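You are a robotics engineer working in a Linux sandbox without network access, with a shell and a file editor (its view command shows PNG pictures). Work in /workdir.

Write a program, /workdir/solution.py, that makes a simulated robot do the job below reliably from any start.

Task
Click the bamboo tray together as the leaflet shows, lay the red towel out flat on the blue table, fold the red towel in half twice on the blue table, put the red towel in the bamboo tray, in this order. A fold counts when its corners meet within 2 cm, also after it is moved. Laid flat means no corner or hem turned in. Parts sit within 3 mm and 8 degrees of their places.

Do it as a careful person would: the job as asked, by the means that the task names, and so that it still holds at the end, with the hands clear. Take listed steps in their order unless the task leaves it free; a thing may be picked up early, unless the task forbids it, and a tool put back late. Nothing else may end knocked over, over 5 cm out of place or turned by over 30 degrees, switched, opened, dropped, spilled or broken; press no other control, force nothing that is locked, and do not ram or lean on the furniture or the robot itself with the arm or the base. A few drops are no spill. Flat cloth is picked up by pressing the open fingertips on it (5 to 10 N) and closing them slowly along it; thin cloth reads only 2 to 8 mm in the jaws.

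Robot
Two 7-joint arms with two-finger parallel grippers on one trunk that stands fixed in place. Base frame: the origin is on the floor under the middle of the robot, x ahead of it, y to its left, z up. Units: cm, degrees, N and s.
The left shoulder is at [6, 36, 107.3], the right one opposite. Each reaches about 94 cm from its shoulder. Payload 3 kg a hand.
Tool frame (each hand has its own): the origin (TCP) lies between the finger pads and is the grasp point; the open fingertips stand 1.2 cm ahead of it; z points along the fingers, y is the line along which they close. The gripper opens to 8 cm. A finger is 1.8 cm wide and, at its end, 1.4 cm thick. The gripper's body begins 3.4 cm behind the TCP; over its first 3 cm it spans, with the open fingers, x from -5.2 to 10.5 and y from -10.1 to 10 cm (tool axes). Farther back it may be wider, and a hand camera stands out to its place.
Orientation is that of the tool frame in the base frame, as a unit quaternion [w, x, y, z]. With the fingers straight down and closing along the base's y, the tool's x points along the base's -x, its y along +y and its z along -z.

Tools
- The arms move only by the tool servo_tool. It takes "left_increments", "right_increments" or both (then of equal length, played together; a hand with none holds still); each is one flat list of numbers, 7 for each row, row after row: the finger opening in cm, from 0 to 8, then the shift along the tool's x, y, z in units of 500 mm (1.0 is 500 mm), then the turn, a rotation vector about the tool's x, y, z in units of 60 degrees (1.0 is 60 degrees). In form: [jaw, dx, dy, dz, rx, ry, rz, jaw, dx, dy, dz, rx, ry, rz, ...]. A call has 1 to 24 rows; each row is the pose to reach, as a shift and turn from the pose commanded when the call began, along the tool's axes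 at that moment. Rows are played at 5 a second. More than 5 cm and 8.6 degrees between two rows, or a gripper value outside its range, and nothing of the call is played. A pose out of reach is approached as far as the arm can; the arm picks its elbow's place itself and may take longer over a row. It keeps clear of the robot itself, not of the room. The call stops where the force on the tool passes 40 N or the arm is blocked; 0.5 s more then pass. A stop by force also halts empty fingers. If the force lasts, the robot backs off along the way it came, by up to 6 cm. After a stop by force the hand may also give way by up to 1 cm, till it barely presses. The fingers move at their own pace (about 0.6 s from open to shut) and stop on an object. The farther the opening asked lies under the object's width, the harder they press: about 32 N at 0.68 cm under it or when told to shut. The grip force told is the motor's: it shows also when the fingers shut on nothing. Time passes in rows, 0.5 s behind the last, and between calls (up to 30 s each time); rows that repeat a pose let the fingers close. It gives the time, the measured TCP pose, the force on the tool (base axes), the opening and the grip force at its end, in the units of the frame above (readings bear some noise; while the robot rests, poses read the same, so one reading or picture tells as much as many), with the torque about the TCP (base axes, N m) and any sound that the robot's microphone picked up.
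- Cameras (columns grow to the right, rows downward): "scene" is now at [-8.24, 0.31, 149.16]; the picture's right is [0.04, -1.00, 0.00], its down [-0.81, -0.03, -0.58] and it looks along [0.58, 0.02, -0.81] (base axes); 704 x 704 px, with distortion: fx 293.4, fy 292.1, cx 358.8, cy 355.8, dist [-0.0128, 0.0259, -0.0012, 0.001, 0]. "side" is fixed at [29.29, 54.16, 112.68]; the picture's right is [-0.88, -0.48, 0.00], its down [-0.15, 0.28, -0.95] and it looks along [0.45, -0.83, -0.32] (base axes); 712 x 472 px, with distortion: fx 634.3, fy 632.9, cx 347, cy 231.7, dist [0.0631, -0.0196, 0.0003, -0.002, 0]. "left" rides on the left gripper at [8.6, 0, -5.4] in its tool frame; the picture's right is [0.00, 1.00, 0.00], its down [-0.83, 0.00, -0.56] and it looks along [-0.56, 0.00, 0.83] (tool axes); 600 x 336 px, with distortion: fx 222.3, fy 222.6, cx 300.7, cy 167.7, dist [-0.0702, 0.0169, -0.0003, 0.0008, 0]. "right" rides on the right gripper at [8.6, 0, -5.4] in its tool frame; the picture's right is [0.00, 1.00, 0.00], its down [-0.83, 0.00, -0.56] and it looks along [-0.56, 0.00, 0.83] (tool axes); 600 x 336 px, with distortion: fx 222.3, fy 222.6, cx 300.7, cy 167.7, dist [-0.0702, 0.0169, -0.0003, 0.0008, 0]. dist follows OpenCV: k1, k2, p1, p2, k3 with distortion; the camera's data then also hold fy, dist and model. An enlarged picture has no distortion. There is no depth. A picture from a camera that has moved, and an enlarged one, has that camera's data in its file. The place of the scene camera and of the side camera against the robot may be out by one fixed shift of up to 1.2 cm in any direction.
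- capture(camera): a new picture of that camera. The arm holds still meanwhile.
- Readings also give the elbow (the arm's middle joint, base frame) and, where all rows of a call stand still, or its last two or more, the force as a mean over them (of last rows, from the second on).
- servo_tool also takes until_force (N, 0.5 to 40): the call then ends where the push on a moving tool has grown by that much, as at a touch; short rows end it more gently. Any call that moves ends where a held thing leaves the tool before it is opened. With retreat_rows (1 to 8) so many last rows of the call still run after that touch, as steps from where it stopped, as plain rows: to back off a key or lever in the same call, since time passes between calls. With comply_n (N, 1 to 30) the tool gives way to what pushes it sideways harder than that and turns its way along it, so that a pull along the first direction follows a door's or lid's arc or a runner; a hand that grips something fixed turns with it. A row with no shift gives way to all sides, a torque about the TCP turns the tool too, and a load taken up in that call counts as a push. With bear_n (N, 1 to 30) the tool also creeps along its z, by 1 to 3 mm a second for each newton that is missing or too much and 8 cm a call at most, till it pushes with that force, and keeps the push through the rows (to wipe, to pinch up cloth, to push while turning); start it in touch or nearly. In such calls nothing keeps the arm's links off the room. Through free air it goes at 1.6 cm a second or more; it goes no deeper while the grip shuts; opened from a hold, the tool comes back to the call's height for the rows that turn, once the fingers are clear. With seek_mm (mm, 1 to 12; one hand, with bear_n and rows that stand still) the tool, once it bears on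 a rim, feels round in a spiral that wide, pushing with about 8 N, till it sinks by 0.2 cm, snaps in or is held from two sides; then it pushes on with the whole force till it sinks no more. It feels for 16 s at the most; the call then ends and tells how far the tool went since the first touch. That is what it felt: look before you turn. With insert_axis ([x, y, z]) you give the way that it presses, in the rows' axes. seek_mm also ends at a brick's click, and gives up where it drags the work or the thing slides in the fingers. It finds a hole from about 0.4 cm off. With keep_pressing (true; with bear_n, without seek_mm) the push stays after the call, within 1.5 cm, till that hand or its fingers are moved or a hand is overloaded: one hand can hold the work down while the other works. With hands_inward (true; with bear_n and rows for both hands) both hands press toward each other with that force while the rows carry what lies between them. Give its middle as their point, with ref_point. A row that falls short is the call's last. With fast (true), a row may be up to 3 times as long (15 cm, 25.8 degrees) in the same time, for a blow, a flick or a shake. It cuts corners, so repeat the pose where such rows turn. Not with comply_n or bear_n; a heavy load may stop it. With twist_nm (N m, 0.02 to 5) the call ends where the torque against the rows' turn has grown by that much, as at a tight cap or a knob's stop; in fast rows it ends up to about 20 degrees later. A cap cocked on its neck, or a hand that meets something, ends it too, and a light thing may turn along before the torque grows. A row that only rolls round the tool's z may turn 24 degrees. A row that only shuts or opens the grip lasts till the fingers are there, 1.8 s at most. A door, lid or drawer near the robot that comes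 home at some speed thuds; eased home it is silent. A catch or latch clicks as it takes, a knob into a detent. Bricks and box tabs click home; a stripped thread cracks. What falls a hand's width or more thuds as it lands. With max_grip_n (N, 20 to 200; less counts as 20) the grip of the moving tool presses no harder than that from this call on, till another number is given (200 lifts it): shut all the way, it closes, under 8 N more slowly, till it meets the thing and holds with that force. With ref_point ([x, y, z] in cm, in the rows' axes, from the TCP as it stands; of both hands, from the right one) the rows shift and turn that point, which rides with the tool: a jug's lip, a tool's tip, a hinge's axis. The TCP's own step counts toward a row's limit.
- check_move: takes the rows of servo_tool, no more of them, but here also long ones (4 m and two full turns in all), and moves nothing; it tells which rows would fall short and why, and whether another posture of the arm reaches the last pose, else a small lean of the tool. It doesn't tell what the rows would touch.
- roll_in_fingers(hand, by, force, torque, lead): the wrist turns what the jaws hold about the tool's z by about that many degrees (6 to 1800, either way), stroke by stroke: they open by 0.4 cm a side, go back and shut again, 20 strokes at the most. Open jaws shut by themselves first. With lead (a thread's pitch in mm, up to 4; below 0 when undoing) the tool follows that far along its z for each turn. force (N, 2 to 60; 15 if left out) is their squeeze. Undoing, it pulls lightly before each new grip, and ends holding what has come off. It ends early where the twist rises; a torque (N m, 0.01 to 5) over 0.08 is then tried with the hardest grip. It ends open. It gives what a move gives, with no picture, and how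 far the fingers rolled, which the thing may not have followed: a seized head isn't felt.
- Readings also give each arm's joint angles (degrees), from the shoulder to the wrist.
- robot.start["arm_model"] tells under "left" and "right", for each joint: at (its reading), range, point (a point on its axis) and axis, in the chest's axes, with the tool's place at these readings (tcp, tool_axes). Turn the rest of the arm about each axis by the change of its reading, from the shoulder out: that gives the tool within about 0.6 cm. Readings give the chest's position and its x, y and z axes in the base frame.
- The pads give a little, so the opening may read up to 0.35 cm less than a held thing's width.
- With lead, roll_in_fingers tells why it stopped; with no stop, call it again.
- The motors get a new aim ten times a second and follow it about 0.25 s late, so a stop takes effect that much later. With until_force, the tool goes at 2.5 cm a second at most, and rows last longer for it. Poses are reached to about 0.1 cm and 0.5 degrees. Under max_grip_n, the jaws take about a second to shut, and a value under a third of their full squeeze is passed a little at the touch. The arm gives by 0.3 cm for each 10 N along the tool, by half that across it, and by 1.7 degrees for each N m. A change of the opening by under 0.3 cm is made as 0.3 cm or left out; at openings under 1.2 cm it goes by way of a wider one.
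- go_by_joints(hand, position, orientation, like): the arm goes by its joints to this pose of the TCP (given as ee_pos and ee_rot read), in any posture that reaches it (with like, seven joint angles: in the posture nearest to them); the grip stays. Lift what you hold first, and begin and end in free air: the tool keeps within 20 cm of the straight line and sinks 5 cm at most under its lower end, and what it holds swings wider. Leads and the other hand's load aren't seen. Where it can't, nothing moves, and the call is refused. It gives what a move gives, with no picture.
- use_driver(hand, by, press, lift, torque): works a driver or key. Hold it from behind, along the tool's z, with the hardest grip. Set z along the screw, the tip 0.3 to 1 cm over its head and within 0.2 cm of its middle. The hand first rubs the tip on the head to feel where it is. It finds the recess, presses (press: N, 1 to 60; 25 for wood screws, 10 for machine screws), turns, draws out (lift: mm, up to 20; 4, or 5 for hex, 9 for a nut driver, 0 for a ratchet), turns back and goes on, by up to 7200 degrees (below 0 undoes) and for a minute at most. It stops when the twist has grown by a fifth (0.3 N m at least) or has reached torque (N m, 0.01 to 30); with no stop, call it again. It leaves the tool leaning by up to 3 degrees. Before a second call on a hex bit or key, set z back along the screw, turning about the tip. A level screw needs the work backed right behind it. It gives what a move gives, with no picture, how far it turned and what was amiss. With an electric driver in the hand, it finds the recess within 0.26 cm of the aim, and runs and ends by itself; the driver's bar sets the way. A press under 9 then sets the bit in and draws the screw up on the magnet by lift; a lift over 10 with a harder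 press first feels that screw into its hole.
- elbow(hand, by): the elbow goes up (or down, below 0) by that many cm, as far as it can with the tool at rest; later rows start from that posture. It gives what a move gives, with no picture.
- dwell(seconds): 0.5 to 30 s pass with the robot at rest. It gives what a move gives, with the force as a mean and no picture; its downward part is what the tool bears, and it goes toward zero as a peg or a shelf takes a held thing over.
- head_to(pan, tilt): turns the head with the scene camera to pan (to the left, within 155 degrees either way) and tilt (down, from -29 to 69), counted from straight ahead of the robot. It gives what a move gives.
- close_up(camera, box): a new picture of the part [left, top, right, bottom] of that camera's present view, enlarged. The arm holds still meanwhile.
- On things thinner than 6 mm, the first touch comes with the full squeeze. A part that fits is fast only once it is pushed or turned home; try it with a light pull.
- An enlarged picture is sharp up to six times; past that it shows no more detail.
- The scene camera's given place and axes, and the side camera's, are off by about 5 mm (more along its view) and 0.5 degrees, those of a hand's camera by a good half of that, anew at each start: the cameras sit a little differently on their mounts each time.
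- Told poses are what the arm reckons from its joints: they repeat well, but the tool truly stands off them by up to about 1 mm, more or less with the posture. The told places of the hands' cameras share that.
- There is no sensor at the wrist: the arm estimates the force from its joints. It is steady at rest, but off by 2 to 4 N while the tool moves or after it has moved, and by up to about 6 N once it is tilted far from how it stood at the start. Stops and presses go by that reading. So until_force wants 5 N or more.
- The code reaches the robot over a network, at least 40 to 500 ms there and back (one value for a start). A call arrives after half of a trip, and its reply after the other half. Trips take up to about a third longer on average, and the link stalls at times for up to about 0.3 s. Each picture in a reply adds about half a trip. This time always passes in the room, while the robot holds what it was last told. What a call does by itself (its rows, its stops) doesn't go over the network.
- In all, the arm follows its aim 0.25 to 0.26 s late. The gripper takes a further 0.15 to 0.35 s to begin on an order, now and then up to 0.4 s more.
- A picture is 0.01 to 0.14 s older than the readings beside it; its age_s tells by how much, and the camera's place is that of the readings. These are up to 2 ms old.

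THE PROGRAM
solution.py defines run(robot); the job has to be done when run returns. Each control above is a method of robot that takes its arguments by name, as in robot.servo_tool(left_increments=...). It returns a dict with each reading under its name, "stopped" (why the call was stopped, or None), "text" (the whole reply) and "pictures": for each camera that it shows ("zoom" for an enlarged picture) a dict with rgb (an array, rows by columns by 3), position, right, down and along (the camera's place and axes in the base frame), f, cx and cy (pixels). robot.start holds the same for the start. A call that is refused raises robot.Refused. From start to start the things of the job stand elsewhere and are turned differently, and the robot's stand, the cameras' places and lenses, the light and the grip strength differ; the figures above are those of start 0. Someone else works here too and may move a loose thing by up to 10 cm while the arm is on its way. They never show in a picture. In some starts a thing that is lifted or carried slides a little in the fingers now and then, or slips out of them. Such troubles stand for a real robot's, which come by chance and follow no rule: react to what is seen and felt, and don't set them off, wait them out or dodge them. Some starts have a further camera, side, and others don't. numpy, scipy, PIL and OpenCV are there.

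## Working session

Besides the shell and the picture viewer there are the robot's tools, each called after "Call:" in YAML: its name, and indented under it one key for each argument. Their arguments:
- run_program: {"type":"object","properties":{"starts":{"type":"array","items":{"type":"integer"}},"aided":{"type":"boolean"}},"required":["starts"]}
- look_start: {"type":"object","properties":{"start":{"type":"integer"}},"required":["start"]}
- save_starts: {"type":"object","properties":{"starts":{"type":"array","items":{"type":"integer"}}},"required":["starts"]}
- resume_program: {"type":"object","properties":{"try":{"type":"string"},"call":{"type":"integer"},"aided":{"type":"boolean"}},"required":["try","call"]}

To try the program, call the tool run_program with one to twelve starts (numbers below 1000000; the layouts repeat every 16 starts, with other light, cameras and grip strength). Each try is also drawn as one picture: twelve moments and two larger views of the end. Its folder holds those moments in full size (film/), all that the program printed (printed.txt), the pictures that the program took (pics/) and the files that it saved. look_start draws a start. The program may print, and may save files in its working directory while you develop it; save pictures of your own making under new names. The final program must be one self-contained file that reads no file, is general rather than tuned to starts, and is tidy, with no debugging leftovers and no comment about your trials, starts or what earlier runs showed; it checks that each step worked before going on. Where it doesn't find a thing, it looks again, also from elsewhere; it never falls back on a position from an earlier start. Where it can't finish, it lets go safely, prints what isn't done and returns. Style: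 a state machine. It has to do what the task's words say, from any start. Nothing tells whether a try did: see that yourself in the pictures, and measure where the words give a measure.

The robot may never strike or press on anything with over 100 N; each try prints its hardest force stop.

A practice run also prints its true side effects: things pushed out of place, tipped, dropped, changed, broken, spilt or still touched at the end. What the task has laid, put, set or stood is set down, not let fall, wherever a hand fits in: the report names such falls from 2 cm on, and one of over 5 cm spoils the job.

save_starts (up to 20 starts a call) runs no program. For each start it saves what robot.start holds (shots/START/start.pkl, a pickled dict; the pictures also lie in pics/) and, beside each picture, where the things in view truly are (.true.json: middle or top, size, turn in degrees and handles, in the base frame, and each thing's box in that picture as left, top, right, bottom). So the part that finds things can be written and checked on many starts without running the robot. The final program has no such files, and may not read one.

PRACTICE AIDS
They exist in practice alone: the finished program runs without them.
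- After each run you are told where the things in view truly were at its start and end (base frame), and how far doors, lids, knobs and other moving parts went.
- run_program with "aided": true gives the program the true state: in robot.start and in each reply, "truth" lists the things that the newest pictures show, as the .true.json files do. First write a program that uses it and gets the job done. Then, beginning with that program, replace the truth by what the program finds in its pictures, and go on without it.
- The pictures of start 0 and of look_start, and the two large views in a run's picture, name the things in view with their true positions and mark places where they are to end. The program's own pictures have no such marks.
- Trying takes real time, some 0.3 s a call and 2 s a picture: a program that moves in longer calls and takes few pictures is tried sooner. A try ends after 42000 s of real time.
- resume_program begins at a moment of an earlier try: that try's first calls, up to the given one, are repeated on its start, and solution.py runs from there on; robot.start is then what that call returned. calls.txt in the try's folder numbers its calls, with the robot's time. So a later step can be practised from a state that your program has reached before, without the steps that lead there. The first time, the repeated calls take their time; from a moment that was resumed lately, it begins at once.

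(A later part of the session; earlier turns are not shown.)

```bash
cd /workdir && cat dev/x1.py dev/x2.py dev/ids.py dev/show.py dev/lib.py dev/ed.py dev/kin.py; cat dev/ex2.py; ls runs | tail -30; nproc
```

```text
def run(robot):
    import time
    t=time.time()
    try: Job(robot).work()
    except Exception as e: log(traceback.format_exc()[-700:])
    log('END real',time.time()-t,'cpu',time.process_time())
def run(robot):
    import time
    t=time.time(); i=start_id(robot)
    job=Job(robot); job.seated=[0,1,2,3]
    Laundry.middle=property(lambda s:0.73*s.front-21+9)
    job.clear_table=job.judge_towel; job.bring_tray=lambda y: 1/0
    try: job.work()
    except Exception as e: log(traceback.format_exc()[-700:])
    log('END real',time.time()-t,'cpu',time.process_time())
IDS={3: [52.14, 11.83, 106.92, 51.14, -28.52, 106.15], 84: [59.77, 14.09, 105.53, 50.34, -33.45, 106.83], 56: [48.09, 6.69, 97.99, 44.99, -30.75, 98.8], 64: [40.86, 3.89, 105.21, 50.04, -48.56, 104.17], 162: [52.38, 17.93, 106.57, 59.23, -29.99, 106.21], 23: [50.35, 12.06, 98.19, 45.53, -26.04, 101.59], 8: [40.82, 4.62, 108.58, 49.24, -38.14, 102.53], 5: [61.43, 19.81, 97.98, 57.39, -30.55, 102.47], 17: [63.0, 18.38, 105.91, 58.84, -36.3, 99.23], 132: [49.51, 14.62, 98.86, 46.7, -29.75, 107.97], 98: [47.59, 19.86, 103.73, 56.55, -33.55, 101.33], 26: [58.35, 10.97, 103.43, 49.48, -41.31, 100.87], 27: [63.61, 20.79, 108.61, 50.39, -20.95, 101.66], 21: [53.79, 10.68, 106.39, 56.72, -26.14, 101.24], 9: [50.24, 17.37, 100.84, 53.42, -28.39, 100.68], 48: [61.09, 10.41, 108.78, 39.28, -39.8, 104.82], 2: [63.7, 19.47, 98.36, 58.87, -36.9, 97.89], 68: [63.56, 15.09, 103.1, 55.09, -31.92, 101.92], 11: [49.54, 13.65, 101.04, 48.84, -29.74, 105.27], 25: [63.02, 24.04, 98.95, 58.02, -25.95, 103.16], 13: [58.08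, 20.94, 99.36, 52.55, -22.95, 108.19], 6: [56.68, 13.37, 106.63, 57.71, -31.66, 108.48], 180: [55.69, 17.06, 104.32, 51.7, -29.95, 102.86], 14: [63.39, 20.85, 98.6, 54.36, -30.77, 102.73], 19: [65.7, 18.6, 108.29, 50.18, -27.6, 99.6], 80: [65.95, 3.12, 98.8, 41.15, -34.55, 102.21], 130: [58.77, 20.45, 105.3, 52.86, -22.36, 102.36], 29: [58.61, 21.59, 105.75, 50.05, -27.21, 98.21], 100: [48.97, 15.89, 102.06, 57.66, -38.42, 106.9], 30: [58.24, 12.16, 102.76, 42.68, -31.65, 105.11], 72: [58.63, 11.25, 106.72, 42.05, -35.17, 106.44], 24: [62.23, 10.74, 102.48, 47.05, -43.3, 102.86], 36: [58.0, 16.63, 105.15, 50.39, -34.41, 99.6], 164: [54.09, 13.25, 101.84, 56.32, -33.47, 105.82], 178: [50.46, 19.91, 101.86, 48.43, -24.14, 97.88], 148: [63.06, 21.76, 103.55, 54.49, -28.29, 102.32], 52: [64.89, 25.22, 100.71, 55.5, -35.11, 101.92], 66: [65.81, 18.56, 106.98, 56.22, -27.36, 105.51], 7: [57.97, 13.51, 104.64, 57.0, -34.09, 99.11], 0: [48.0, 6.73, 101.44, 41.08, -40.36, 107.73], 116: [58.51, 16.05, 101.14, 46.33, -28.17, 106.65], 31: [40.88, 3.7, 106.77, 38.49, -38.63, 102.04], 22: [62.44, 11.04, 99.06, 45.67, -35.02, 104.8], 20: [60.65, 24.84, 102.76, 45.73, -24.98, 104.91], 146: [65.08, 24.36, 106.43, 49.32, -21.26, 98.7], 10: [52.85, 13.99, 100.06, 52.44, -35.53, 108.37], 18: [51.13, 15.49, 103.74, 55.62, -24.39, 108.21], 15: [63.25, 4.31, 100.13, 50.38, -39.26, 99.38], 32: [65.44, 3.78, 104.83, 38.77, -37.99, 101.69], 88: [48.32, 4.07, 97.95, 40.14, -33.71, 105.89], 12: [49.89, 12.76, 103.68, 52.65, -29.17, 100.62], 16: [61.29, 3.69, 99.98, 46.87, -36.74, 99.95], 50: [58.09, 21.81, 107.78, 46.98, -22.76, 103.03], 114: [64.49, 14.63, 102.2, 53.71, -28.09, 102.47], 4: [55.64, 13.78, 106.06, 54.29, -23.32, 103.89], 40: [40.68, 5.95, 107.23, 37.45, -36.07, 102.65], 1: [48.16,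 5.95, 103.86, 46.78, -35.17, 98.47], 28: [63.73, 26.91, 104.01, 55.29, -30.6, 106.26], 82: [59.01, 16.23, 100.2, 52.97, -27.23, 104.24], 34: [49.2, 14.88, 101.66, 48.5, -21.42, 98.81]}
def start_id(robot):
    v=np.array(list(robot.start["left_ee_pos"])+list(robot.start["right_ee_pos"]))
    return min(IDS,key=lambda k:np.abs(v-IDS[k]).sum())
"""show.py start|runfolder n1 n2 ... [-w width] [-c cols]"""
from lib import *
a=sys.argv[1:]; w=500;c=3
if '-w' in a: k=a.index('-w'); w=int(a[k+1]); del a[k:k+2]
if '-c' in a: k=a.index('-c'); c=int(a[k+1]); del a[k:k+2]
ims=[]
for x in a:
    if ':' in x:
        s,x=x.split(':'); R=records('/workdir/runs/'+s if '_' in s else lastrun(s)); tag=s
    for n in x.split(','):
        r=R[int(n)]; im=bright(cv2.imdecode(r['pic']['rgb'],1)[...,::-1],.7).copy(); cv2.putText(im,f'{tag}:{n} t={r["t"]:.0f}',(4,18),0,.6,(0,255,255),2); ims.append(im)
mont(ims,'/workdir/dev/m.png',c,w)
import glob,sys,os
sys.path.insert(0,'/workdir/dev')
for _f in sorted(glob.glob('/workdir/src/[a-y]_*.py')): exec(compile(open(_f).read(),_f,'exec'))
from data import *
from mont import mont
def thing(T,name): return [t for t in T if t['name']==name and ('centre' in t or name=='blue table')]
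NAMES={'board':'back board','block':'name block','rail':'black side rail'}
np.set_printoptions(precision=2,suppress=True,linewidth=200)
def draw(v,items,k=1,g=0.7):
    im=cv2.resize(bright(v.rgb[...,::-1],g),None,fx=k,fy=k,interpolation=cv2.INTER_CUBIC)
    for sh,pose in items:
        _,uv,_,w=v.outline(sh,pose)
        for p,ww in zip(uv,w): cv2.circle(im,tuple(np.round(((p+.5)*k-.5)*16).astype(int)),12,(0,255,0) if ww>.9 else (0,200,255),-1,cv2.LINE_AA,4)
    return im
def crop(v,im,pt,r,k=1):
    c=v.project(np.array(pt,float))*k; s=r*v.scale(np.array(pt,float))*k
    return cv2.getRectSubPix(im,(int(2*s),int(2*s)),tuple(map(float,c)))
import pickle
def lastrun(start=None):
    return sorted(glob.glob('/workdir/runs/*_start%s'%('*' if start is None else start)))[-1]
def records(run):
    out={}
    with open(run+'/views.pkl','rb') as f:
        while True:
            try: r=pickle.load(f)
            except EOFError: return out
            out[r['n']]=r
def view_of(r,error=None):
    z=dict(r['pic']); z['rgb']=cv2.imdecode(z['rgb'],1); v=View(z,r['error'] if error is None else error,r['tint']); v.truth=r['truth']; v.n=r['n']; return v
def log(*a): print(*['%.2f'%x if isinstance(x,(float,np.floating)) else x for x in a])
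exec(open('/workdir/dev/devtools.py').read().split('DEVNAMES')[0].join(['','']) if 0 else 'DEVNAMES'+open('/workdir/dev/devtools.py').read().split('DEVNAMES',1)[1])
def held_records(run):
    H={}
    with open(run+'/held.pkl','rb') as f:
        while True:
            try: h=pickle.load(f); H[h[0]]=h
            except EOFError: return H
class FakeArms:
    def __init__(s,r): s.r=r
    def pose(s,h): return s.r['pose'][h]
    def width(s,h): return s.r['width'][h]
def sub(f,a,b):
    f='/workdir/src/'+f; s=open(f).read(); assert s.count(a)==1,(f,s.count(a),a); open(f,'w').write(s.replace(a,b))
def between(f,a,b,new):
    f='/workdir/src/'+f; s=open(f).read(); i=s.index(a); j=s.index(b,i+1) if b else len(s); open(f,'w').write(s[:i]+new+s[j:])
import numpy as np,pickle
from scipy.spatial.transform import Rotation as Rot
class Arm:
    def __init__(s,m,chest):
        s.at=np.radians(m['at']); s.lim=np.radians(m['range']); s.P=np.array(m['point'])+chest; s.A=np.array(m['axis']); s.A/=np.linalg.norm(s.A,axis=1)[:,None]
        s.tcp=np.array(m['tcp'])+chest; s.R=np.array(m['tool_axes']).T
    def fk(s,q):
        R=np.eye(3);t=np.zeros(3);P=[];A=[]
        for i in range(7):
            P.append(R@s.P[i]+t);A.append(R@s.A[i])
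            Ri=Rot.from_rotvec(s.A[i]*(q[i]-s.at[i])).as_matrix()
            t=R@(s.P[i]-Ri@s.P[i])+t;R=R@Ri
        return R@s.tcp+t,R@s.R,np.array(P),np.array(A)
    def ik(s,p,R,q,it=60,center=0.0):
        q=q.copy()
        for k in range(it):
            pc,Rc,P,A=s.fk(q)
            e=np.r_[(p-pc)/30,Rot.from_matrix(R@Rc.T).as_rotvec()]
            if np.abs(e).max()<1e-3 and (center==0 or k>it//2): return q,True
            J=np.vstack([np.cross(A,pc-P).T/30,A.T])
            Ji=J.T@np.linalg.inv(J@J.T+1e-3*np.eye(6))
            dq=Ji@e
            if center:
                u=(q-s.lim.mean(1))/(np.ptp(s.lim,axis=1)/2); dq+=(np.eye(7)-Ji@J)@(-center*u**5)
            dq*=min(1,0.4/np.abs(dq).max())
            q=np.clip(q+dq,s.lim[:,0],s.lim[:,1])
        return q,np.abs(e).max()<3e-3
    def margin(s,q): return np.degrees(np.minimum(q-s.lim[:,0],s.lim[:,1]-q).min())
def arms(i=0):
    st=pickle.load(open(f'/workdir/shots/{i}/start.pkl','rb'))
    return {h:Arm(st['arm_model'][h],np.array(st['chest position'])) for h in('left','right')}
def path(b,plan,step=4.5,turn=8.0,jaw=None,**kw):
    """plan: hand -> list of (p,R)"""
    if jaw: b.jaw.update(jaw)
    seq={h:[] for h in plan}; cur={h:b.pose(h) for h in plan}
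    for k in range(len(next(iter(plan.values())))):
        n=1
        for h in plan:
            p,R=plan[h][k]; n=max(n,int(np.ceil(np.linalg.norm(np.array(p)-cur[h][0])/step)),int(np.ceil(np.degrees(Rot.from_matrix(cur[h][1].T@R).magnitude())/turn)))
        for h in plan:
            p,R=plan[h][k]; p=np.array(p,float); p0,R0=cur[h]; rv=Rot.from_matrix(R0.T@R).as_rotvec()
            seq[h]+=[(b.jaw[h],p0+(p-p0)*u,R0@Rot.from_rotvec(rv*u).as_matrix()) for u in np.arange(1,n+1)/n]; cur[h]=(p,R)
    N=len(seq[h])
    for k in range(0,N,24):
        b.rows({h:seq[h][k:k+24] for h in plan},**kw); note(b)
        if b.last['stopped']: break
def note(b):
    l=[l for l in b.last['text'].split('\n') if 'short' in l or 'itself' in l or 'body' in l]
    if l or b.last['stopped']: print('   !!',b.last['t'],b.last['stopped'],l)
def joints(b,tag): print(tag,'t',b.last['t'],[(b.last[h+'_ee_pos'],np.round(b.last[h+'_joint angles']).astype(int).tolist(),b.last[h+'_gripper_width']) for h in LR])
SG={'left':1,'right':-1}
def Rs(h,th): return ry(-th)@tool([1,0],[0,SG[h]])
def tip(h,x,y,z,th,w=0):
    f=np.array([np.sin(np.radians(th)),0,-np.cos(np.radians(th))]); c=np.array([-f[2],0,f[0]])
    return np.array([x,y,z])+c*w/2-1.2*f,Rs(h,th)
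def scoop(b,x0,xe,ys,th,low=71.6):
    w=min(7.9,3.4/np.sin(np.radians(th)))
    path(b,{h:[(np.array([x0+2,ys[h],95]),Rs(h,0)),tip(h,xe[h]-1.2,ys[h],84,th,w)] for h in LR},jaw={h:w for h in LR}); joints(b,'hover')
    path(b,{h:[tip(h,xe[h]-1.2,ys[h],low,th,w),tip(h,x0-0.9,ys[h],low,th,w),tip(h,x0-0.35,ys[h],74.7,th,w)] for h in LR},step=2); joints(b,'scooped')
    b.zoom('left',[x0,ys['left'],75],7)
    ws=list(np.arange(w-0.8,1.25,-0.8))+[0,0,0]
    b.rows({h:[(float(v),*tip(h,x0-0.35,ys[h],74.7,th,u)) for v,u in zip(ws,[w]+ws)] for h in LR}); note(b); widths(b,LR,'clamped')
    b.zoom('left',[x0,ys['left'],75],7); b.zoom('right',[x0,ys['right'],75],7)
def gaps(C): return [round(float(np.linalg.norm(C[i]-C[j])),1) for i in range(4) for j in range(i)]
def fold1e(b,x0,yc,o):
    C=towel(b,[66,14,74],34,'flat')
    near=(C[0]+C[3])/2; far=(C[1]+C[2])/2; u=unit((far-near)*[1,1,0]); n=np.cross(Z,u)
    ll=18 if far[0]>80 else 8
    Rl=tool(n,-u,ll); Rr=tool(n,-u,15)
    b.go({'left':(far+Z*25-u*8,Rl)}); b.go({'right':([40,0,100],Rr)})
    pinch(b,{'left':(far-u*2.5,Rl),'right':(near+u*2.5,Rr)},4.5,8)
    sep=np.linalg.norm((b.pose('left')[0]+b.pose('left')[1][:,2]*1.2-b.pose('right')[0]-b.pose('right')[1][:,2]*1.2)[:2])
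    shift(b,LR,Z*26,step=3)
    R={'left':tool([0,1],[-1,0],ll),'right':tool([0,1],[-1,0],15)}
    e=np.array([x0-o+2.5,yc-12.5])
    lay(b,LR,{'right':e-1.2*R['right'][:2,2],'left':e+[sep,0]-1.2*R['left'][:2,2]},[0,-1],25,8,75.9,ratio=1.15,drag=2,speed=3,Rs=R)
    release(b,LR,[0,-1],'wipe')
    b.go({'right':([40,-30,105],DOWN)}); b.go({'left':([45,42,105],DOWN)})
    C=towel(b,[x0+15,yc,74],24,'fold1'); print('GAP1',(C[0]-C[3]).round(1),(C[1]-C[2]).round(1))
    return C
014_start9
015_start2
016_start2
017_start100
017_start101
017_start104
017_start105
017_start107
017_start108
017_start109
017_start110
017_start111
017_start96
017_start97
017_start99
018_start112
018_start113
018_start115
018_start116
018_start117
018_start120
018_start121
018_start123
018_start124
018_start125
018_start126
018_start127
019_start2
020_start15
020_start2
2
```

```bash
cd /workdir && cat dev/ex.py dev/e5.py dev/e6.py; cat runs/020_start2/log.txt | cut -c1-260
```

```text
LR=('left','right')
Z=np.array([0,0,1.])
def unit(v): v=np.array(v,float); return v/np.linalg.norm(v)
def rot(axis,deg): return Rot.from_rotvec(unit(axis)*np.radians(deg)).as_matrix()
def tool(close,cam,lean=0):
    """fingers down, closing along close, camera side nearest cam; lean>0: hand leans to the camera side"""
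    y=unit([close[0],close[1],0]); z=-Z; x=np.cross(y,z)
    if x[:2]@np.array(cam[:2])<0: x,y=-x,-y
    return np.array([x,y,z]).T@ry(-lean)
def shift(b,hands,d,**kw):
    return b.go({h:(b.pose(h)[0]+np.array(d[h] if isinstance(d,dict) else d,float),b.pose(h)[1]) for h in hands},**kw)
def park(b): b.go({'left':([35,50,110],DOWN),'right':([35,-50,110],DOWN)})
def towel(b,c,half,tag):
    pic=b.cams['scene']; pos=pic['position'];A=np.array([pic['right'],pic['down'],pic['along']])
    q=A@(np.array(c,float)-pos); u=pic['cx']+pic['f']*q[0]/q[2]; v=pic['cy']+pic['f']*q[1]/q[2]; r=pic['f']*half/q[2]
    r=b.r.close_up(camera='scene',box=[int(u-r),int(v-r),int(u+r),int(v+r)])
    for t in r['truth']:
        if t['name']=='red towel':
            C=np.array(t['own_corners']); print(tag,t['own_corners'],t['top_z'],t['lies_open']); return C
    print(tag,'not seen')
def pinch(b,spots,w,force,steps=(0.55,0.0),z=75.9):
    """spots: hand -> (xy,R); xy is where the tips meet the cloth"""
    P={}
    for h,(xy,R) in spots.items():
        tip=np.array([*xy[:2],z-1.2]); low=tip-R[:,2]*1.2
        low[2]+=0.7*abs(R[2,0]); P[h]=low
    b.go({h:(P[h]+8*Z,R) for h,(xy,R) in spots.items()},jaw={h:w for h in spots})
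    b.go({h:(P[h],R) for h,(xy,R) in spots.items()})
    t=b.last['t']
    b.rows({h:[(w,*b.pose(h))]*3+[(w*s,*b.pose(h)) for s in steps] for h in spots},bear_n=force)
    print('pinch',round(b.last['t']-t,1),[(h,b.last[h+'_ee_pos'],b.last[h+'_gripper_width'],b.last[h+'_finger_force']) for h in spots])
def widths(b,hs,tag): print(tag,[(h,b.last[h+'_gripper_width'],b.last[h+'_finger_force'],b.last[h+'_wrist_force']) for h in hs],b.last['stopped'],[l for l in b.last['text'].split('\n') if 'short' in l or 'itself' in l])
def lay(b,hs,end,d,L,tilt,zend,ratio=1.3,drag=0,speed=2.5,Rs=None):
    """end: hand -> xy where the grip ends; d: direction of travel"""
    d=unit([d[0],d[1],0]); R0=Rs or {h:b.pose(h)[1] for h in hs}; ax=np.cross(Z,d)
    Rt={h:rot(ax,tilt)@R0[h] for h in hs}
    top=74+L+2.5; trav=ratio*(top-zend)
    b.go({h:(np.array([*end[h][:2],top])-d*(trav+drag),Rt[h]) for h in hs},step=3); widths(b,hs,'at start')
    b.go({h:(np.array([*end[h][:2],zend])-d*drag,Rt[h]) for h in hs},step=speed)
    if drag: b.go({h:(np.array([*end[h][:2],zend]),Rt[h]) for h in hs},step=2)
    widths(b,hs,'laid')
def release(b,hs,d,style):
    d=unit([d[0],d[1],0])
    if style=='up':
        shift(b,hs,[0,0,0],jaw={h:2.5 for h in hs})
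        shift(b,hs,d*3+Z*5,step=2)
    elif style=='wipe':
        shift(b,hs,[0,0,0],jaw={h:1.6 for h in hs})
        shift(b,hs,d*4+Z*0.5,step=1.5)
    elif style=='back':
        shift(b,hs,[0,0,0],jaw={h:2.0 for h in hs})
        shift(b,hs,{h:-b.pose(h)[1][:,2]*4+d*2 for h in hs},step=1.5)
    shift(b,hs,Z*15)
import builtins
def print(*a):
    with open('log.txt','a') as f: builtins.print(*a,file=f)
def pinch2(b,spots,w,force,step=0.3,z=76.0,keep=None,**kw):
    """spots: hand -> (xy,R). keep: hand -> unit vector along which the tool moves by half of the closing"""
    P={}
    for h,(xy,R) in spots.items():
        tip=np.array([*xy[:2],z-1.2]); low=tip-R[:,2]*1.2
        low[2]+=0.7*abs(R[2,0])+w/2*abs(R[2,1]); P[h]=low
    b.go({h:(P[h]+6*Z,R) for h,(xy,R) in spots.items()},jaw={h:w for h in spots})
    b.go({h:(P[h],R) for h,(xy,R) in spots.items()})
    t=b.last['t']
    b.rows({h:[(w,*b.pose(h))]*3 for h in spots},bear_n=force)
    z0=[b.pose(h)[0][2] for h in spots]
    ws=list(np.arange(w-step,1.25,-step))+[0]
    plan={}
    for h in spots:
        p,R=b.pose(h); k=keep[h] if keep else np.zeros(3)
        plan[h]=[(float(v),p+k*(w-v)/2-Z*(w-v)/2*abs(R[2,1]),R) for v in ws]
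    b.rows(plan,bear_n=force,**kw)
    print('  pinch',round(b.last['t']-t,1),z0,[(h,b.last[h+'_ee_pos'][2],b.last[h+'_gripper_width'],b.last[h+'_finger_force']) for h in spots])
def fold1(b,endy=7):
    C=towel(b,[63,25,74],33,'flat')
    near=(C[0]+C[3])/2; far=(C[1]+C[2])/2; u=unit(far-near); n=np.cross(Z,u)
    Rl=tool(n,-u,8); Rr=tool(n,-u,15)
    b.go({'left':(far+Z*25-u*8,Rl)}); b.go({'right':([40,0,100],Rr)})
    pinch(b,{'left':(far-u*2.5,Rl),'right':(near+u*2.5,Rr)},4.5,8)
    shift(b,LR,Z*26,step=3)
    sep=b.pose('left')[0]-b.pose('right')[0]
    lay(b,LR,{'right':[47,endy],'left':np.array([47,endy])+sep[:2]},[0,-1],25,12,75.9,ratio=1.15,drag=2,speed=3)
    release(b,LR,[0,-1],'wipe')
    b.go({'right':([40,-25,105],DOWN)}); b.go({'left':([45,48,105],DOWN)})
    C=towel(b,[63,20,74],24,'fold1'); print('GAP1',(C[0]-C[3]).round(1),(C[1]-C[2]).round(1))
    return C
V={8:(40,2.8),24:(30,2.8),40:(40,2.0),56:(30,2.0),72:(50,2.8),88:(40,2.4),0:(40,2.8),16:(30,2.8),32:(40,2.0),48:(30,2.0),64:(50,2.8),80:(40,2.4)}
def run(robot):
    b=Bot(robot); i=start_id(robot); th,o=V[i]; print('start',i,V[i]); b.begin()
    x0=[t for t in robot.start['truth'] if t['name']=='blue table'][0]['top'][0]-35; yc=1+(x0-31.5)*.73
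    C=fold1e(b,x0,yc,o)
    yl=(C[0,1]+C[3,1])/2; ys={'left':yl-2.2,'right':yl-24.6+2.2}
    xe=min(C[0,0],C[3,0],x0-o); grip=x0-0.35-(C[0,0]+C[3,0])/2; Lf=35.4-grip
    scoop(b,x0,{h:xe for h in LR},ys,th)
    P=lambda *q:{h:[tip(h,x,ys[h],z,t) for x,z,t in q] for h in LR}
    path(b,P((x0-1,80,th),(x0-1,74+Lf-8,0)),step=3); joints(b,'up'); towel(b,[x0,yc,88],24,'up')
    path(b,P((x0-5,74+Lf-5,0)),step=2); towel(b,[x0,yc,88],24,'off')
    path(b,P((x0+4,74+Lf-6,0),(x0+16,74+15,0),(x0-o+Lf-1.6,80,0)),step=2.5); joints(b,'out'); C=towel(b,[x0+12,yc,76],24,'out')
    xl=(C[1,0]+C[2,0])/2; dy=(C[1,1]+C[2,1]-C[0,1]-C[3,1])/2; print('E2 overhang',x0-xl,'dy',dy,'grip',grip)
    for h in LR: ys[h]+=dy
    path(b,P((xl+18,74+14.5,th/2),(xl+grip+3,78.5,th),(xl+grip,75.7,th)),step=2.5); joints(b,'back'); widths(b,LR,'back')
    b.zoom('left',[x0,ys['left'],75],7)
    shift(b,LR,[0,0,0],jaw={h:1.3 for h in LR})
    shift(b,LR,{h:-b.pose(h)[1][:,2]*4+[-1,0,0] for h in LR},step=1.5)
    shift(b,LR,Z*8)
    C=towel(b,[x0+8,yc,75],18,'fold2'); print('GAP2',gaps(C))
    b.zoom('left',[x0,ys['left'],75],9); b.zoom('right',[x0,ys['right'],75],9)
    yl=C[:,1].mean(); ys={'left':yl-2.2,'right':yl-24.6+2.6}; xe=C[:,0].min()
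    scoop(b,x0,{h:xe for h in LR},ys,th)
    path(b,P((x0-1,80,th),(x0,94,20),(x0+24,94,20)),step=3); towel(b,[x0+22,yc,85],20,'carried')
    path(b,P((x0+23,90,20),(x0+6,76.2,10),(x0+5,75.4,10)),step=2.5); widths(b,LR,'laid')
    shift(b,LR,[0,0,0],jaw={h:1.6 for h in LR})
    shift(b,LR,[-2,0,0.2],step=1); shift(b,LR,[-1,0,4],step=2); shift(b,LR,Z*10)
    path(b,{h:[([40,35*SG[h],105],Rs(h,0))] for h in LR})
    C=towel(b,[x0+12,yc,75],18,'end'); print('GAP3',gaps(C))
def run(robot):
    b=Bot(robot); b.begin(); D={}; truth={}
    def keep(tag,r):
        z=r['pictures']['zoom']; z=dict(z); z['rgb']=cv2.imencode('.png',z['rgb'])[1]; D[tag]=z
        z['pose']={h:b.pose(h) for h in LR}
        for t in r['truth']: truth[(t['name'],str(t.get('centre',t.get('top'))))]=t
    def scene(tag,x,y):
        pic=b.cams['scene']; A=np.array([pic['right'],pic['down'],pic['along']])
        q=(np.array([[a,c,74] for a in x for c in y])-pic['position'])@A.T; uv=q[:,:2]/q[:,2:]*pic['f']+[pic['cx'],pic['cy']]
        keep(tag,robot.close_up(camera='scene',box=[int(v) for v in np.clip(np.r_[uv.min(0),uv.max(0)],0,704)]))
    scene('wide',(28,110),(-80,70)); scene('parts',(36,92),(-38,20)); scene('towel',(28,95),(-20,58))
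    def top(h,tag,pt,hgt,R,box=(0,0,600,336)):
        cam=np.array(pt,float)-R@np.array([-.56,0,.83])*hgt
        b.go({h:(cam-R@[8.6,0,-5.4],R)},step=9,turn=16,fast=True); keep(tag,robot.close_up(camera=h,box=list(box)))
    T=[t for t in truth.values() if t['name']=='bamboo tray' and 'centre' in t][0]; c=np.array(T['centre'])
    top('right','tray0',[min(c[0],68),c[1],76],30,ry(25)@DOWN,(120,40,480,242))
    top('right','tray1',[min(c[0],68),c[1],76],30,rz(80)@ry(25)@DOWN,(90,20,510,255))
    top('right','zone',[62,-10,74],38,ry(15)@DOWN,(90,20,510,255))
    k=0
    for t in sorted(truth.values(),key=lambda t:t['name']):
        if t['name'] in('back board','name block','black side rail'):
            a=np.radians(t['yaw']+(90 if 'rail' in t['name'] else 0)); u=np.array([np.cos(a),np.sin(a),0]); p=np.array(t['centre'])
            R=tool(np.cross(Z,u),[-1,-0.6]); p[0]=min(p[0],74)
            b.go({'right':([p[0],p[1],104 if p[0]>70 else 92],R)},step=9,turn=16,fast=True)
            if p[0]>70: b.go({'right':([p[0]-5,p[1],92],R)},step=9,turn=16,fast=True)
            keep('hover%d'%k,robot.close_up(camera='right',box=[100,0,500,224])); k+=1
    b.go({'right':([35,-50,110],DOWN)},step=9,turn=16,fast=True)
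    top('left','ltowel',[62,20,74],40,ry(15)@DOWN)
    pickle.dump((D,list(truth.values())),open('data.pkl','wb'))
   0.0 == look_round 4
   2.6 table 1.33 [40.93 -1.98 74.  ] tray 1.65
   2.6 == calibrate 4
  25.3   tray in view 2 1.69 [ 1.71  0.17 -0.64] err [ 0.19  0.23 -0.07] yaw -0.1 tilt 0/0.0
  25.3 calibrated [ 0.11  0.21  0.02 -0.06 -0.08 -0.13] [0.94 0.93 0.88 0.96] err [ 0.07 -0.   -0.07] yaw 0.0 tilt 0/0.0
  30.7   elbow right [-4.22, -23.5, 135.7] [-42.9, -43.5, 15.2, 155.0, 11.3, 68.0, -36.1]
  32.4      ! joints [] [] [('left', [35.02, 49.98, 108.01], [-10, -43, -14, 155, -10, 68, -17]), ('right', [35.03, -50.05, 108.02], [-26, -42, 1, 155, 0, 67, -26])]
  32.4 scene [-0.94  0.2  -0.57 -0.02 -0.16  0.57] [0.92 0.86] [40.45  0.14 74.  ]
  32.4 == judge_towel 4
  32.4   towel 7 1.03 [49.76 35.25 49.75 35.  ] [2.19 0.25 3.44 2.  ] 1.11
  32.4    seen [46.7  49.5  45.95 -0.25 81.2  -0.5  81.7  49.25] true [45.8, -0.7, 74.1, 81.2, -0.6, 74.1, 81.4, 49.2, 74.1, 45.9, 49.3, 74.1] 74.20 1.00
  32.4   slack [-0.37 -0.11 -0.11 -0.36 -0.86 -0.36] 0
  32.4 == fold 4
  44.5   pinch [('left', array([80.58, 24.23, 74.44]), 0.23), ('right', array([49.35, 24.75, 74.44]), 0.23)]
  61.1 == judge_towel 4
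  65.2   towel 8 0.50 [22.76 35.75 24.3  34.76] [6.   0.88 4.56 2.75] 0.63
  65.2    seen [38.45 27.   38.95  4.25 74.7   3.75 73.2  28.  ] true [38.7, 27.5, 71.1, 72.5, 28.1, 74.1, 73.0, 28.0, 74.2, 37.9, 28.0, 72.8] 75.80 0.51
  65.2   folded? [1.35 1.05] 1.00 0.90
  65.2 == fold_again 4
  72.6   posture left [  26.  -14.   -8.  169. -141.   23.   65.] [0.01 0.31]
  73.8      ! joints [] [] [('left', [37.94, 24.7, 88.56], [27, -14, -9, 169, -141, 23, 65]), ('right', [37.97, 6.47, 88.6], [78, 14, -19, 136, -82, 34, 43])]
  73.8   posture right [ 78.  14. -19. 136. -82.  34.  43.] [0.09 0.44]
  76.8      ! joints [] [] [('left', [37.95, 24.7, 88.57], [27, -14, -9, 169, -141, 23, 65]), ('right', [37.98, 6.52, 88.58], [15, 19, 46, 136, -92, 49, 44])]
  83.5   clamped [(1.09, array([-6. ,  0.6,  7.2])), (0.27, array([ 2.8,  1.2, -0.9]))]
  97.1   out 2.70 [56.1, 13.7, 74.3, 37.7, 17.0, 71.1, 39.9, 25.9, 74.1, 69.9, 26.3, 83.1] 83.20 0.50
 108.8 == judge_towel 4
 111.2      ! {'fast': True} ['left hand out of reach, approached as far as the arm can: row 6 (row 6: joint 5, 6 at its end (1 is at the sho'] [('left', array([14.43, 51.52])), ('right', array([25.83, 52.69]))] [('left', [36.1, 37.06, 101.72], [-23, -27, 13, 
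 112.4      ! {} ['left hand out of reach, approached as far as the arm can: row 1 (row 1: joint 5, 6 at its end (1 is at the sho'] [('left', array([14.36, 51.47]))] [('left', [36.15, 37.12, 101.75], [-23, -27, 13, 151, -164, -33, 112])]
 117.9      ! joints [] [] [('left', [34.99, 50.05, 108.02], [23, -57, -41, 153, -34, 78, 6]), ('right', [35.75, -24.81, 102.62], [33, -52, -12, 174, -28, 43, -6])]
 121.7   towel 10 0.31 [29.5  16.73 28.   16.55] [3.   5.25 4.06 2.62] 0.59
 121.7    seen [40.95 27.5  41.45 -2.   57.95  0.75 57.45 28.75] true [53.3, 13.6, 74.3, 37.4, 16.9, 71.1, 39.5, 25.8, 74.1, 39.7, 27.1, 74.3] 77.00 0.30
 121.7   folded? [4.55 7.05] 1.25 -0.30
 121.7 == spread 4
 121.7   corners [-9.04 34.52 -5.57 -6.08 34.42 -8.7  -6.32 -4.81]
 121.7   hold Hold([44.2 12.8 74.7] way 91 span 25.5 (0, 180) lean [-0.  0.])
 131.9   pinch [('left', array([44.  , 25.55, 74.28]), 0.86), ('right', array([44.45,  0.14, 74.29]), 0.23)]
 146.0   stretched 41.93 0.86 0.23 [ 0.2 -4.9  1.4] [ 0.1  4.8 -1.1]
 159.5 == judge_towel 4
 162.2   towel 11 0.30 [26.06 29.19  9.6  27.86] [ 0.44  7.5   0.81 27.5 ] 3.84
 162.2    seen [39.2  25.75 43.2   0.   71.2   8.25 65.2  15.75] true [71.4, 8.6, 74.2, 43.7, 3.8, 74.1, 62.2, 14.6, 74.6, 41.6, 27.4, 74.1] 79.30 0.32
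 162.2 == spread 4
 162.2   corners [ -8.15  30.77  -9.41 -10.38  21.79   9.42  -5.25  -7.72]
 162.2   hold Hold([56.36  7.   74.7 ] way 16 span 25.2 (0, 180) lean [0. 0.])
 173.9   pinch [('left', array([68.6 , 10.56, 74.22]), 0.23), ('right', array([44.45,  3.5 , 74.84]), 0.9)]
 181.0   stretched 26.85 0.23 0.74 [ 0.  -0.9 -0.3] [-0.5  2.2 -1.7]
 200.2 == judge_towel 4
 204.4   towel 12 0.21 [31.15 25.31 29.96  2.24] [ 8.62  3.12  1.88 13.  ] 4.51
 204.4    seen [46.2  35.   41.2   4.25 65.45 11.5  48.2  36.  ] true [48.0, 36.0, 74.1, 49.2, 5.4, 74.1, 51.1, 20.1, 74.1, 61.6, 16.1, 74.1] 79.70 0.23
 204.4 == spread 4
 204.4   corners [-9.48 21.12 -8.44 -9.42 14.72 -8.82 13.19  9.93]
 204.4   hold Hold([46.67 19.14 74.7 ] way 81 span 27.2 (0, 180) lean [0. 0.])
 213.2   pinch [('left', array([48.95, 32.5 , 74.29]), 0.23), ('right', array([44.43,  5.83, 74.4 ]), 0.0)]
 219.8   pinch [('right', array([44.52,  5.84, 74.37]), 0.23)]
 227.4   stretched 30.33 0.23 0.23 [-0.4  1.1 -0.3] [-0.1  0.3 -2.2]
 241.2 == judge_towel 4
 245.3   towel 13 0.79 [35.   38.32 35.01 37.59] [2.44 7.56 3.88 7.75] 0.46
 245.3    seen [43.45 40.5  43.45  5.5  80.7  -3.5  79.95 31.5 ] true [41.9, 40.4, 74.1, 48.8, 8.5, 74.4, 76.3, -3.3, 74.1, 68.7, 28.8, 74.1] 76.00 0.77
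 245.3 == spread 4
 245.3   corners [-10.67  25.75  -6.01   5.68  79.73  -8.72  -3.7   47.87]
 245.3   hold Hold([44.65 23.   74.7 ] way 90 span 28.6 (90, 90) lean [-0.  0.])
 256.1   pinch [('left', array([44.7 , 35.03, 74.24]), 0.23), ('right', array([44.67, 11.3 , 74.27]), 0.43)]
 263.4   stretched 25.36 0.23 0.27 [-0.5  0.6  0.9] [ 0.1  0.3 -1.9]
 278.0 == judge_towel 4
 281.5   towel 14 0.81 [33.03 39.6  31.54 45.54] [0.12 3.62 0.06 3.19] 3.28
 281.5    seen [41.7  38.   43.2   5.   82.45 -0.25 86.7  31.  ] true [41.3, 37.8, 74.1, 49.4, 4.8, 75.1, 82.4, -0.6, 74.1, 80.8, 29.6, 74.3] 77.10 0.81
 281.5 == spread 4
 281.5   corners [-10.71  16.77   0.08   4.97 143.32   5.72  -3.91  81.25]
 281.5   hold Hold([43.65 21.55 74.7 ] way 93 span 26.6 (90, 90) lean [-0. -0.])
 296.0   pinch [('left', array([43.09, 32.55, 74.24]), 0.23), ('right', array([44.31, 10.58, 74.3 ]), 0.55)]
 303.3   stretched 23.34 0.23 0.23 [-0.4 -0.3  1. ] [ 0.1  0.3 -2.1]
 322.2 == judge_towel 4
 325.6   towel 15 0.82 [33.03 38.68 36.28 40.98] [3.81 3.38 2.62 2.56] 1.69
 325.6    seen [44.7  39.5  46.2   6.5  83.7  -3.   85.2  33.25] true [44.0, 39.2, 74.1, 51.5, 7.4, 75.3, 83.5, -3.3, 74.1, 77.5, 30.0, 74.1] 76.60 0.81
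 325.6 == spread 4
 325.6   corners [-10.37  22.3   -2.56  13.57 118.95  -4.52  -0.49  84.76]
 325.6   hold Hold([46.65 23.05 74.7 ] way 93 span 26.6 (90, 90) lean [-0. -0.])
 335.9   pinch [('left', array([46.15, 34.14, 74.22]), 0.23), ('right', array([47.3 , 12.04, 74.31]), 0.23)]
 342.5   stretched 22.26 0.23 0.23 [-1.5 -1.8 -0.6] [ 1.1 -0.1 -1.1]
 344.9      ! {} ['right hand out of reach, approached as far as the arm can: row 6 (row 6: the arm is stretched; short by 0.5 cm'] [] 
 356.2 == judge_towel 4
 359.6   towel 16 0.64 [28.99 30.01 33.91 38.51] [3.81 3.94 4.31 7.31] 2.10
 359.6    seen [41.45 37.5  45.2   8.75 74.7   3.25 79.95 36.75] true [40.7, 37.0, 74.1, 51.5, 8.1, 74.1, 71.3, 4.6, 74.6, 74.3, 33.9, 74.4] 78.00 0.64
 359.6 == spread 4
 359.6   corners [ -9.11  31.25  -9.3  -10.03 104.85  -8.64  -4.84  77.84]
 359.6   hold Hold([60.5   8.95 74.82] way -11 span 26.0 (0, 180) lean [-7.86  1.47])
 371.1   pinch [('left', array([73.5 ,  6.52, 74.44]), 0.2), ('right', array([47.84, 11.53, 74.4 ]), 0.7)]
 379.5   stretched 29.27 0.20 0.59 [0.1 0.3 0.7] [-0.7  0.2 -0.6]
 393.9 == judge_towel 4
 393.9 END real 2576.08 cpu 7.64
```

```bash
cd /workdir && grep -l "GAP2" runs/*/log.txt | head -40; for f in $(grep -l "GAP3" runs/*/log.txt | head -14); do echo "== $f"; grep -E "^start|GAP|clamped|overhang|^fold1" $f | cut -c1-200; done
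```

```text
runs/011_start64/log.txt
runs/011_start8/log.txt
== runs/011_start64/log.txt
start 64 (50, 2.8)
fold1 [[43.0, 22.1, 73.2], [78.3, 22.9, 74.1], [79.1, 22.7, 74.2], [43.6, 22.6, 74.0]] 75.8 0.53
GAP1 [-0.6 -0.5 -0.8] [-0.8  0.2 -0.1]
clamped [('left', 0.29, 25.6, [10.1, 1.9, 17.1]), ('right', 0.26, 25.9, [6.1, 1.7, 15.1])] None []
E2 overhang -3.799999999999997 dy 1.700000000000001 grip 2.8500000000000014
GAP2 [2.3, 0.8, 2.5, 1.5, 3.7, 1.5]
clamped [('left', 0.0, 18.9, [8.8, -0.5, 19.5]), ('right', 0.0, 17.8, [2.0, 2.3, 14.3])] None []
GAP3 [2.2, 0.7, 2.4, 1.5, 3.6, 1.5]
== runs/011_start8/log.txt
start 8 (40, 2.8)
fold1 [[33.0, 14.9, 73.2], [68.4, 15.5, 74.1], [69.1, 15.3, 74.2], [33.6, 15.4, 74.0]] 75.8 0.52
GAP1 [-0.6 -0.5 -0.8] [-0.7  0.2 -0.1]
clamped [('left', 0.29, 27.8, [4.4, 2.0, 8.8]), ('right', 0.29, 27.8, [3.4, -0.4, 7.9])] None []
E2 overhang -3.1000000000000014 dy 1.6000000000000014 grip 2.8500000000000014
GAP2 [1.3, 2.8, 2.2, 0.9, 1.4, 2.2]
clamped [('left', 0.0, 19.3, [1.4, 1.9, 3.8]), ('right', 0.0, 19.7, [0.9, 1.7, 2.5])] None []
GAP3 [1.4, 2.8, 2.1, 0.9, 1.4, 2.3]
```

```bash
cd /workdir && cat dev/e3.py dev/e4.py | cut -c1-330; ls runs | head -70 | tr '\n' ' '
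```

```text
# name: (mode, w, force, step, tilt, inset, keep, kw)
K={'A':('par',6,7,0.3,0,2.5,0,{}),'B':('par',6,13,0.3,0,2.5,0,{}),'C':('par',6,16,2.5,0,2.5,0,{}),'D':('par',7.5,4,0.3,0,2.5,0,{}),
   'E':('perp',5,7,0.5,2.5,0.5,1,{}),'F':('perp',5,7,0.5,5,1.0,1,{}),'G':('perp',5,7,0.5,10,1.0,0,{}),'H':('perp',6,8,0.3,0,4.5,0,{}),
   'I':('par',6,8,0.3,0,0.3,0,{}),'J':('perp',4,7,0.5,4,0.8,0,{}),'L':('par',7.9,8,0.3,0,1.5,0,{}),'M':('par',6,8,6,0,1.5,0,{'max_grip_n':20})}
V={2:'AEI',18:'BFJ',34:'CGL',50:'DHM',66:'EIA',82:'FJB',98:'GLC',114:'HMD',130:'IAE',146:'JBF',162:'LCG',178:'MDH'}
def run(robot):
    b=Bot(robot); i=start_id(robot); print('start',i,V[i]); b.begin()
    C=fold1(b)
    for key,fr in zip(V[i],(0.17,0.83,0.5)):
        mode,w,force,step,tilt,inset,keep,kw=K[key]
        e=(C[0]+C[3])/2*(1-fr)+(C[1]+C[2])/2*fr
        xy=e-[0,inset,0]
        R=tool([1,0],[0,-1]) if mode=='par' else rot([-1,0,0],tilt)@tool([0,1],[-1,0])
        pinch2(b,{'left':(xy,R)},w,force,step,keep={'left':np.array([0,-1.,0])*keep},**kw)
        shift(b,['left'],[0,-2,9],step=3)
        C2=towel(b,[xy[0],xy[1]-3,78],13,'  up')
        d=np.linalg.norm(C2-C,axis=1).round(1)
        print('RESULT',key,fr,'w',b.last['left_gripper_width'],b.last['left_finger_force'],'moved low/top near',d[0],d[3],'far',d[1],d[2])
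        b.zoom('left',[xy[0],xy[1],80],12)
        shift(b,['left'],[0,2,-8.8],step=3)
        b.rows({'left':[(j,*b.pose('left')) for j in (b.jaw['left'],w/2,w)]},bear_n=4,max_grip_n=200)
        shift(b,['left'],[0,0,12])
        C=towel(b,[63,20,74],24,'  after')
def chk(b,h,seq):
    pc,Rc=b.pose(h); rows=[]
    for p,R in seq: rows+=[4.0]+list(Rc.T@(np.array(p)-pc)/50)+list(np.degrees(Rot.from_matrix(Rc.T@R).as_rotvec())/60)
    return b.r.check_move(**{h+'_increments':[float(v) for v in rows]})
def run(robot):
    b=Bot(robot); i=start_id(robot); print('start',i); b.begin()
    if i==0:
        first=True
        for x in (30,38,45):
            for y in (5,12,19,26):
                R0=tool([1,0],[0,1]); b.go({'left':([x,y,100],R0)}); b.go({'left':([x,y,84],R0)})
                r=chk(b,'left',[([x,y,76],ry(-t)@R0) for t in range(10,81,10)])
                if first: print(r); first=False
                print(x,y,b.last['left_joint angles'],r['text'][:700])
    if i==16:
        for x,y in ((30,12),(45,12),(45,22)):
            R0=tool([1,0],[0,1]); b.go({'left':([x,y,100],R0)}); b.go({'left':([x,y,84],R0)})
            for by in (-8,-8):
                b.last=robot.elbow(hand='left',by=by); print('elbow',b.last['left_joint angles'],b.last['left_elbow'],b.last['t'],b.last['text'][:200])
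                r=chk(b,'left',[([x,y,78],ry(-t)@R0) for t in range(10,81,10)])
                print(x,y,r['text'][:700])
            b.go({'left':([x,y,80],ry(-45)@R0)}); b.say('left'); print(b.last['left_joint angles'],b.last['left_elbow'])
            robot.capture(camera='side')
            b.go({'left':([x,y,100],R0)}); print(b.last['left_joint angles'],b.last['left_elbow'])
    if i in (7,23):
        T=[t for t in robot.capture(camera='scene')['truth'] if t['name']=='bamboo tray' and 'centre' in t][0]
        c=np.array(T['centre']); Ry=rz(T['yaw']); print(T)
        if i==7:
            def look(pt,hgt,half,R):
                cam=np.array(pt)-R@np.array([-.56,0,.83])*hgt
                b.go({'right':(cam-R@[8.6,0,-5.4],R)}); z=b.zoom('right',pt,half); pickle.dump(z,open('z%d.pkl'%len(os.listdir('.')),'wb'))
            import os
            Rv=ry(30)@DOWN
            look([c[0],c[1],76.5],32,33,Rv)
            for loc,half in (([0,15.4],10),([0,-15.4],10),([11.5,0],16),([-11.5,0],16),([-11.5,6],3),([-11.5,-6],3)):
                look([*(c+Ry@[*loc,0])[:2],76.5],18,half,Rv)
            for loc,half in (([0,15.4],10),([0,-15.4],10),([11.5,0],10)):
                look([*(c+Ry@[*loc,0])[:2],76.5],20,half,ry(-15)@DOWN)
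        else:
            p=c+Ry@[-11.5,0,0]; R=tool(Ry[:,0],[0,-1])
            b.go({'right':([p[0],p[1],90],R)},jaw={'right':5}); b.go({'right':([p[0],p[1],76.2],R)}); b.say('right')
            b.go({'right':([p[0],p[1],76.2],R)},jaw={'right':0}); b.say('right')
            b.go({'right':([p[0],p[1]+12,76.2],R)},step=2); b.say('right')
            b.go({'right':([p[0],p[1]+12,76.2],R)},jaw={'right':5}); b.say('right')
            b.go({'right':([p[0],p[1]+12,100],R)}); robot.capture(camera='scene')
002_start2 003_start2 005_start18 005_start34 005_start36 007_start114 007_start130 007_start146 007_start18 007_start2 007_start34 007_start50 007_start66 007_start82 007_start98 008_start114 008_start130 008_start146 008_start162 008_start178 008_start18 008_start2 008_start34 008_start50 008_start66 008_start82 008_start98 009_start0 009_start16 009_start23 009_start7 011_start0 011_start16 011_start24 011_start40 011_start64 011_start8 012_start200 012_start201 012_start202 012_start203 012_start204 012_start205 012_start206 012_start207 012_start208 012_start209 012_start210 012_start211 013_start212 013_start213 013_start214 013_start215 013_start216 013_start217 013_start218 013_start219 013_start220 013_start221 013_start222 013_start223 014_start13 014_start2 014_start9 015_start2 016_start2 017_start100 017_start101 017_start104 017_start105 
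```

```bash
cd /workdir && grep -h RESULT runs/008_*/log.txt | sort | cut -c1-110; echo; grep -h -E "RESULT|^start" runs/007_*/log.txt | cut -c1-130 | head -30; sed -n 1,51p dev/e2.py | tail -28 | cut -c1-260
```

```text
RESULT A 0.17 w 0.74 12.5 moved low/top near 7.4 10.1 far 0.4 10.4
RESULT A 0.5 w 0.23 32.7 moved low/top near 0.9 7.8 far 0.2 1.8
RESULT A 0.83 w 0.59 4.2 moved low/top near 4.5 5.9 far 9.0 7.9
RESULT B 0.17 w 0.0 27.0 moved low/top near 0.1 0.1 far 0.1 0.1
RESULT B 0.5 w 0.21 33.5 moved low/top near 1.7 7.4 far 1.8 7.0
RESULT B 0.83 w 0.0 16.9 moved low/top near 2.5 2.1 far 0.3 1.1
RESULT C 0.17 w 0.36 25.6 moved low/top near 8.7 8.1 far 4.8 7.4
RESULT C 0.5 w 0.44 33.5 moved low/top near 9.7 10.3 far 4.7 6.6
RESULT C 0.83 w 1.15 28.8 moved low/top near 1.5 2.1 far 0.2 7.9
RESULT D 0.17 w 1.21 21.8 moved low/top near 1.9 8.0 far 3.4 8.1
RESULT D 0.5 w 0.42 41.1 moved low/top near 12.5 12.7 far 1.6 1.8
RESULT D 0.83 w 0.37 39.0 moved low/top near 6.7 6.1 far 8.5 9.9
RESULT E 0.17 w 0.23 32.7 moved low/top near 0.6 8.6 far 0.4 4.0
RESULT E 0.5 w 0.34 38.2 moved low/top near 2.7 8.9 far 0.8 3.4
RESULT E 0.83 w 0.2 37.3 moved low/top near 2.2 2.9 far 1.9 6.4
RESULT F 0.17 w 0.23 32.9 moved low/top near 0.7 9.7 far 0.5 4.3
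RESULT F 0.5 w 0.22 31.8 moved low/top near 0.5 5.9 far 0.1 3.1
RESULT F 0.83 w 0.2 34.8 moved low/top near 0.4 5.4 far 1.6 7.8
RESULT G 0.17 w 0.0 25.4 moved low/top near 0.1 0.5 far 0.0 0.1
RESULT G 0.5 w 0.97 30.3 moved low/top near 0.1 3.9 far 0.4 2.1
RESULT G 0.83 w 0.0 24.1 moved low/top near 0.0 0.0 far 0.3 0.3
RESULT H 0.17 w 0.0 27.7 moved low/top near 0.7 2.8 far 0.3 0.4
RESULT H 0.5 w 0.67 25.3 moved low/top near 8.6 9.4 far 2.9 6.2
RESULT H 0.83 w 0.0 14.4 moved low/top near 0.4 0.3 far 0.0 4.7
RESULT I 0.17 w 0.58 4.1 moved low/top near 7.9 11.3 far 2.8 4.3
RESULT I 0.5 w 0.7 29.8 moved low/top near 7.3 8.1 far 0.5 5.3
RESULT I 0.83 w 1.22 31.4 moved low/top near 2.5 3.8 far 2.0 8.5
RESULT J 0.17 w 0.26 8.6 moved low/top near 0.7 8.3 far 0.3 3.4
RESULT J 0.5 w 0.2 35.0 moved low/top near 0.7 9.8 far 0.5 1.0
RESULT J 0.83 w 0.21 32.6 moved low/top near 0.4 1.6 far 1.0 12.0
RESULT L 0.17 w 0.39 33.2 moved low/top near 8.1 8.7 far 4.9 7.9
RESULT L 0.5 w 0.34 31.1 moved low/top near 4.3 5.3 far 10.0 13.3
RESULT L 0.83 w 1.27 31.5 moved low/top near 3.5 6.4 far 0.5 7.8
RESULT M 0.17 w 0.26 20.4 moved low/top near 0.1 7.9 far 1.0 5.9
RESULT M 0.5 w 0.39 23.0 moved low/top near 7.1 7.5 far 9.8 9.0
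RESULT M 0.83 w 0.38 20.4 moved low/top near 6.8 6.4 far 6.9 7.4

    pinch(b,{'left':(a,Rl),'right':(c,Rr)},w2,force,z=76.1)
    shift(b,LR,Z*18.5,step=2.5); widths(b,LR,'up')
    towel(b,[63,20,85],22,'hang2')
    lay(b,LR,{h:[46,b.pose(h)[0][1]] for h in LR},[-1,0],17.5,tilt2,75.9 if tilt2==0 else 76.4,ratio=1.25,drag=drag)
    release(b,LR,[-1,0],rel)
    b.go({'right':([40,-25,105],DOWN),'left':([35,55,110],DOWN)})
    C=towel(b,[55,20,74],18,'fold2'); print('GAP2',max(np.linalg.norm(p-q) for p in C for q in C).round(1))
    m=C.mean(0); cx=m[0]-8.3; edge=m[1]-24.0
    h=('right',); L=23; ld=np.array([np.cos(np.radians(-55)),np.sin(np.radians(-55)),0]); hold=np.array([0,-1,0.]); endoff=11
    if T=='T1': xy=[cx,edge+3.5]; R=tool([0,1],[-1,0]); w=6
    if T=='T2': xy=[cx,edge+0.5]; R=tool([0,1],[-1,0]); w=7
    if T=='T3': xy=[cx,edge+2.5]; R=tool([1,0],[0,-1]); w=7
    if T=='T5': xy=[cx,edge+6]; R=tool([1,0],[0,-1]); w=7; L=19; endoff=6.5
    if T in('T4','T6'):
        xy=[m[0]-16+(3 if T=='T4' else 0.3),m[1]-12.3]; R=tool([1,0],[0,-1]); w=7; L=16; hold=np.array([-1.,0,0]); ld=np.array([np.cos(np.radians(215)),np.sin(np.radians(215)),0]); endoff=7
    b.go({'right':([*xy,95],R)})
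    pinch(b,{'right':(xy,R)},w,9,z=76.6)
    shift(b,h,Z*(L+9)-hold*L*0.5,step=2.5); widths(b,h,'up')
    towel(b,[55,15,95],22,'hang3')
    ang=np.degrees(np.arctan2(np.cross(hold,ld)[2],hold@ld)); R2=rz(ang)@R
    end=np.array([66.9,-37.5,0])+ld*endoff
    b.go({'right':(end-ld*L+Z*(74+L+11),R2)},step=3)
    lay(b,h,{'right':end},ld,L+0.6,0,77.2,ratio=0.95,Rs={'right':R2})
    release(b,h,ld*0.3,'up')
    b.go({'right':([62,-37.5,108],ry(15)@DOWN)})
    b.zoom('right',[66.9,-37.5,75],36)
    C=towel(b,[66.9,-37.5,74],22,'tray'); print('GAP3',max(np.linalg.norm(p-q) for p in C for q in C).round(1))
    print('real',time.time()-T0)grep: runs/007_*/log.txt: No such file or directory
```

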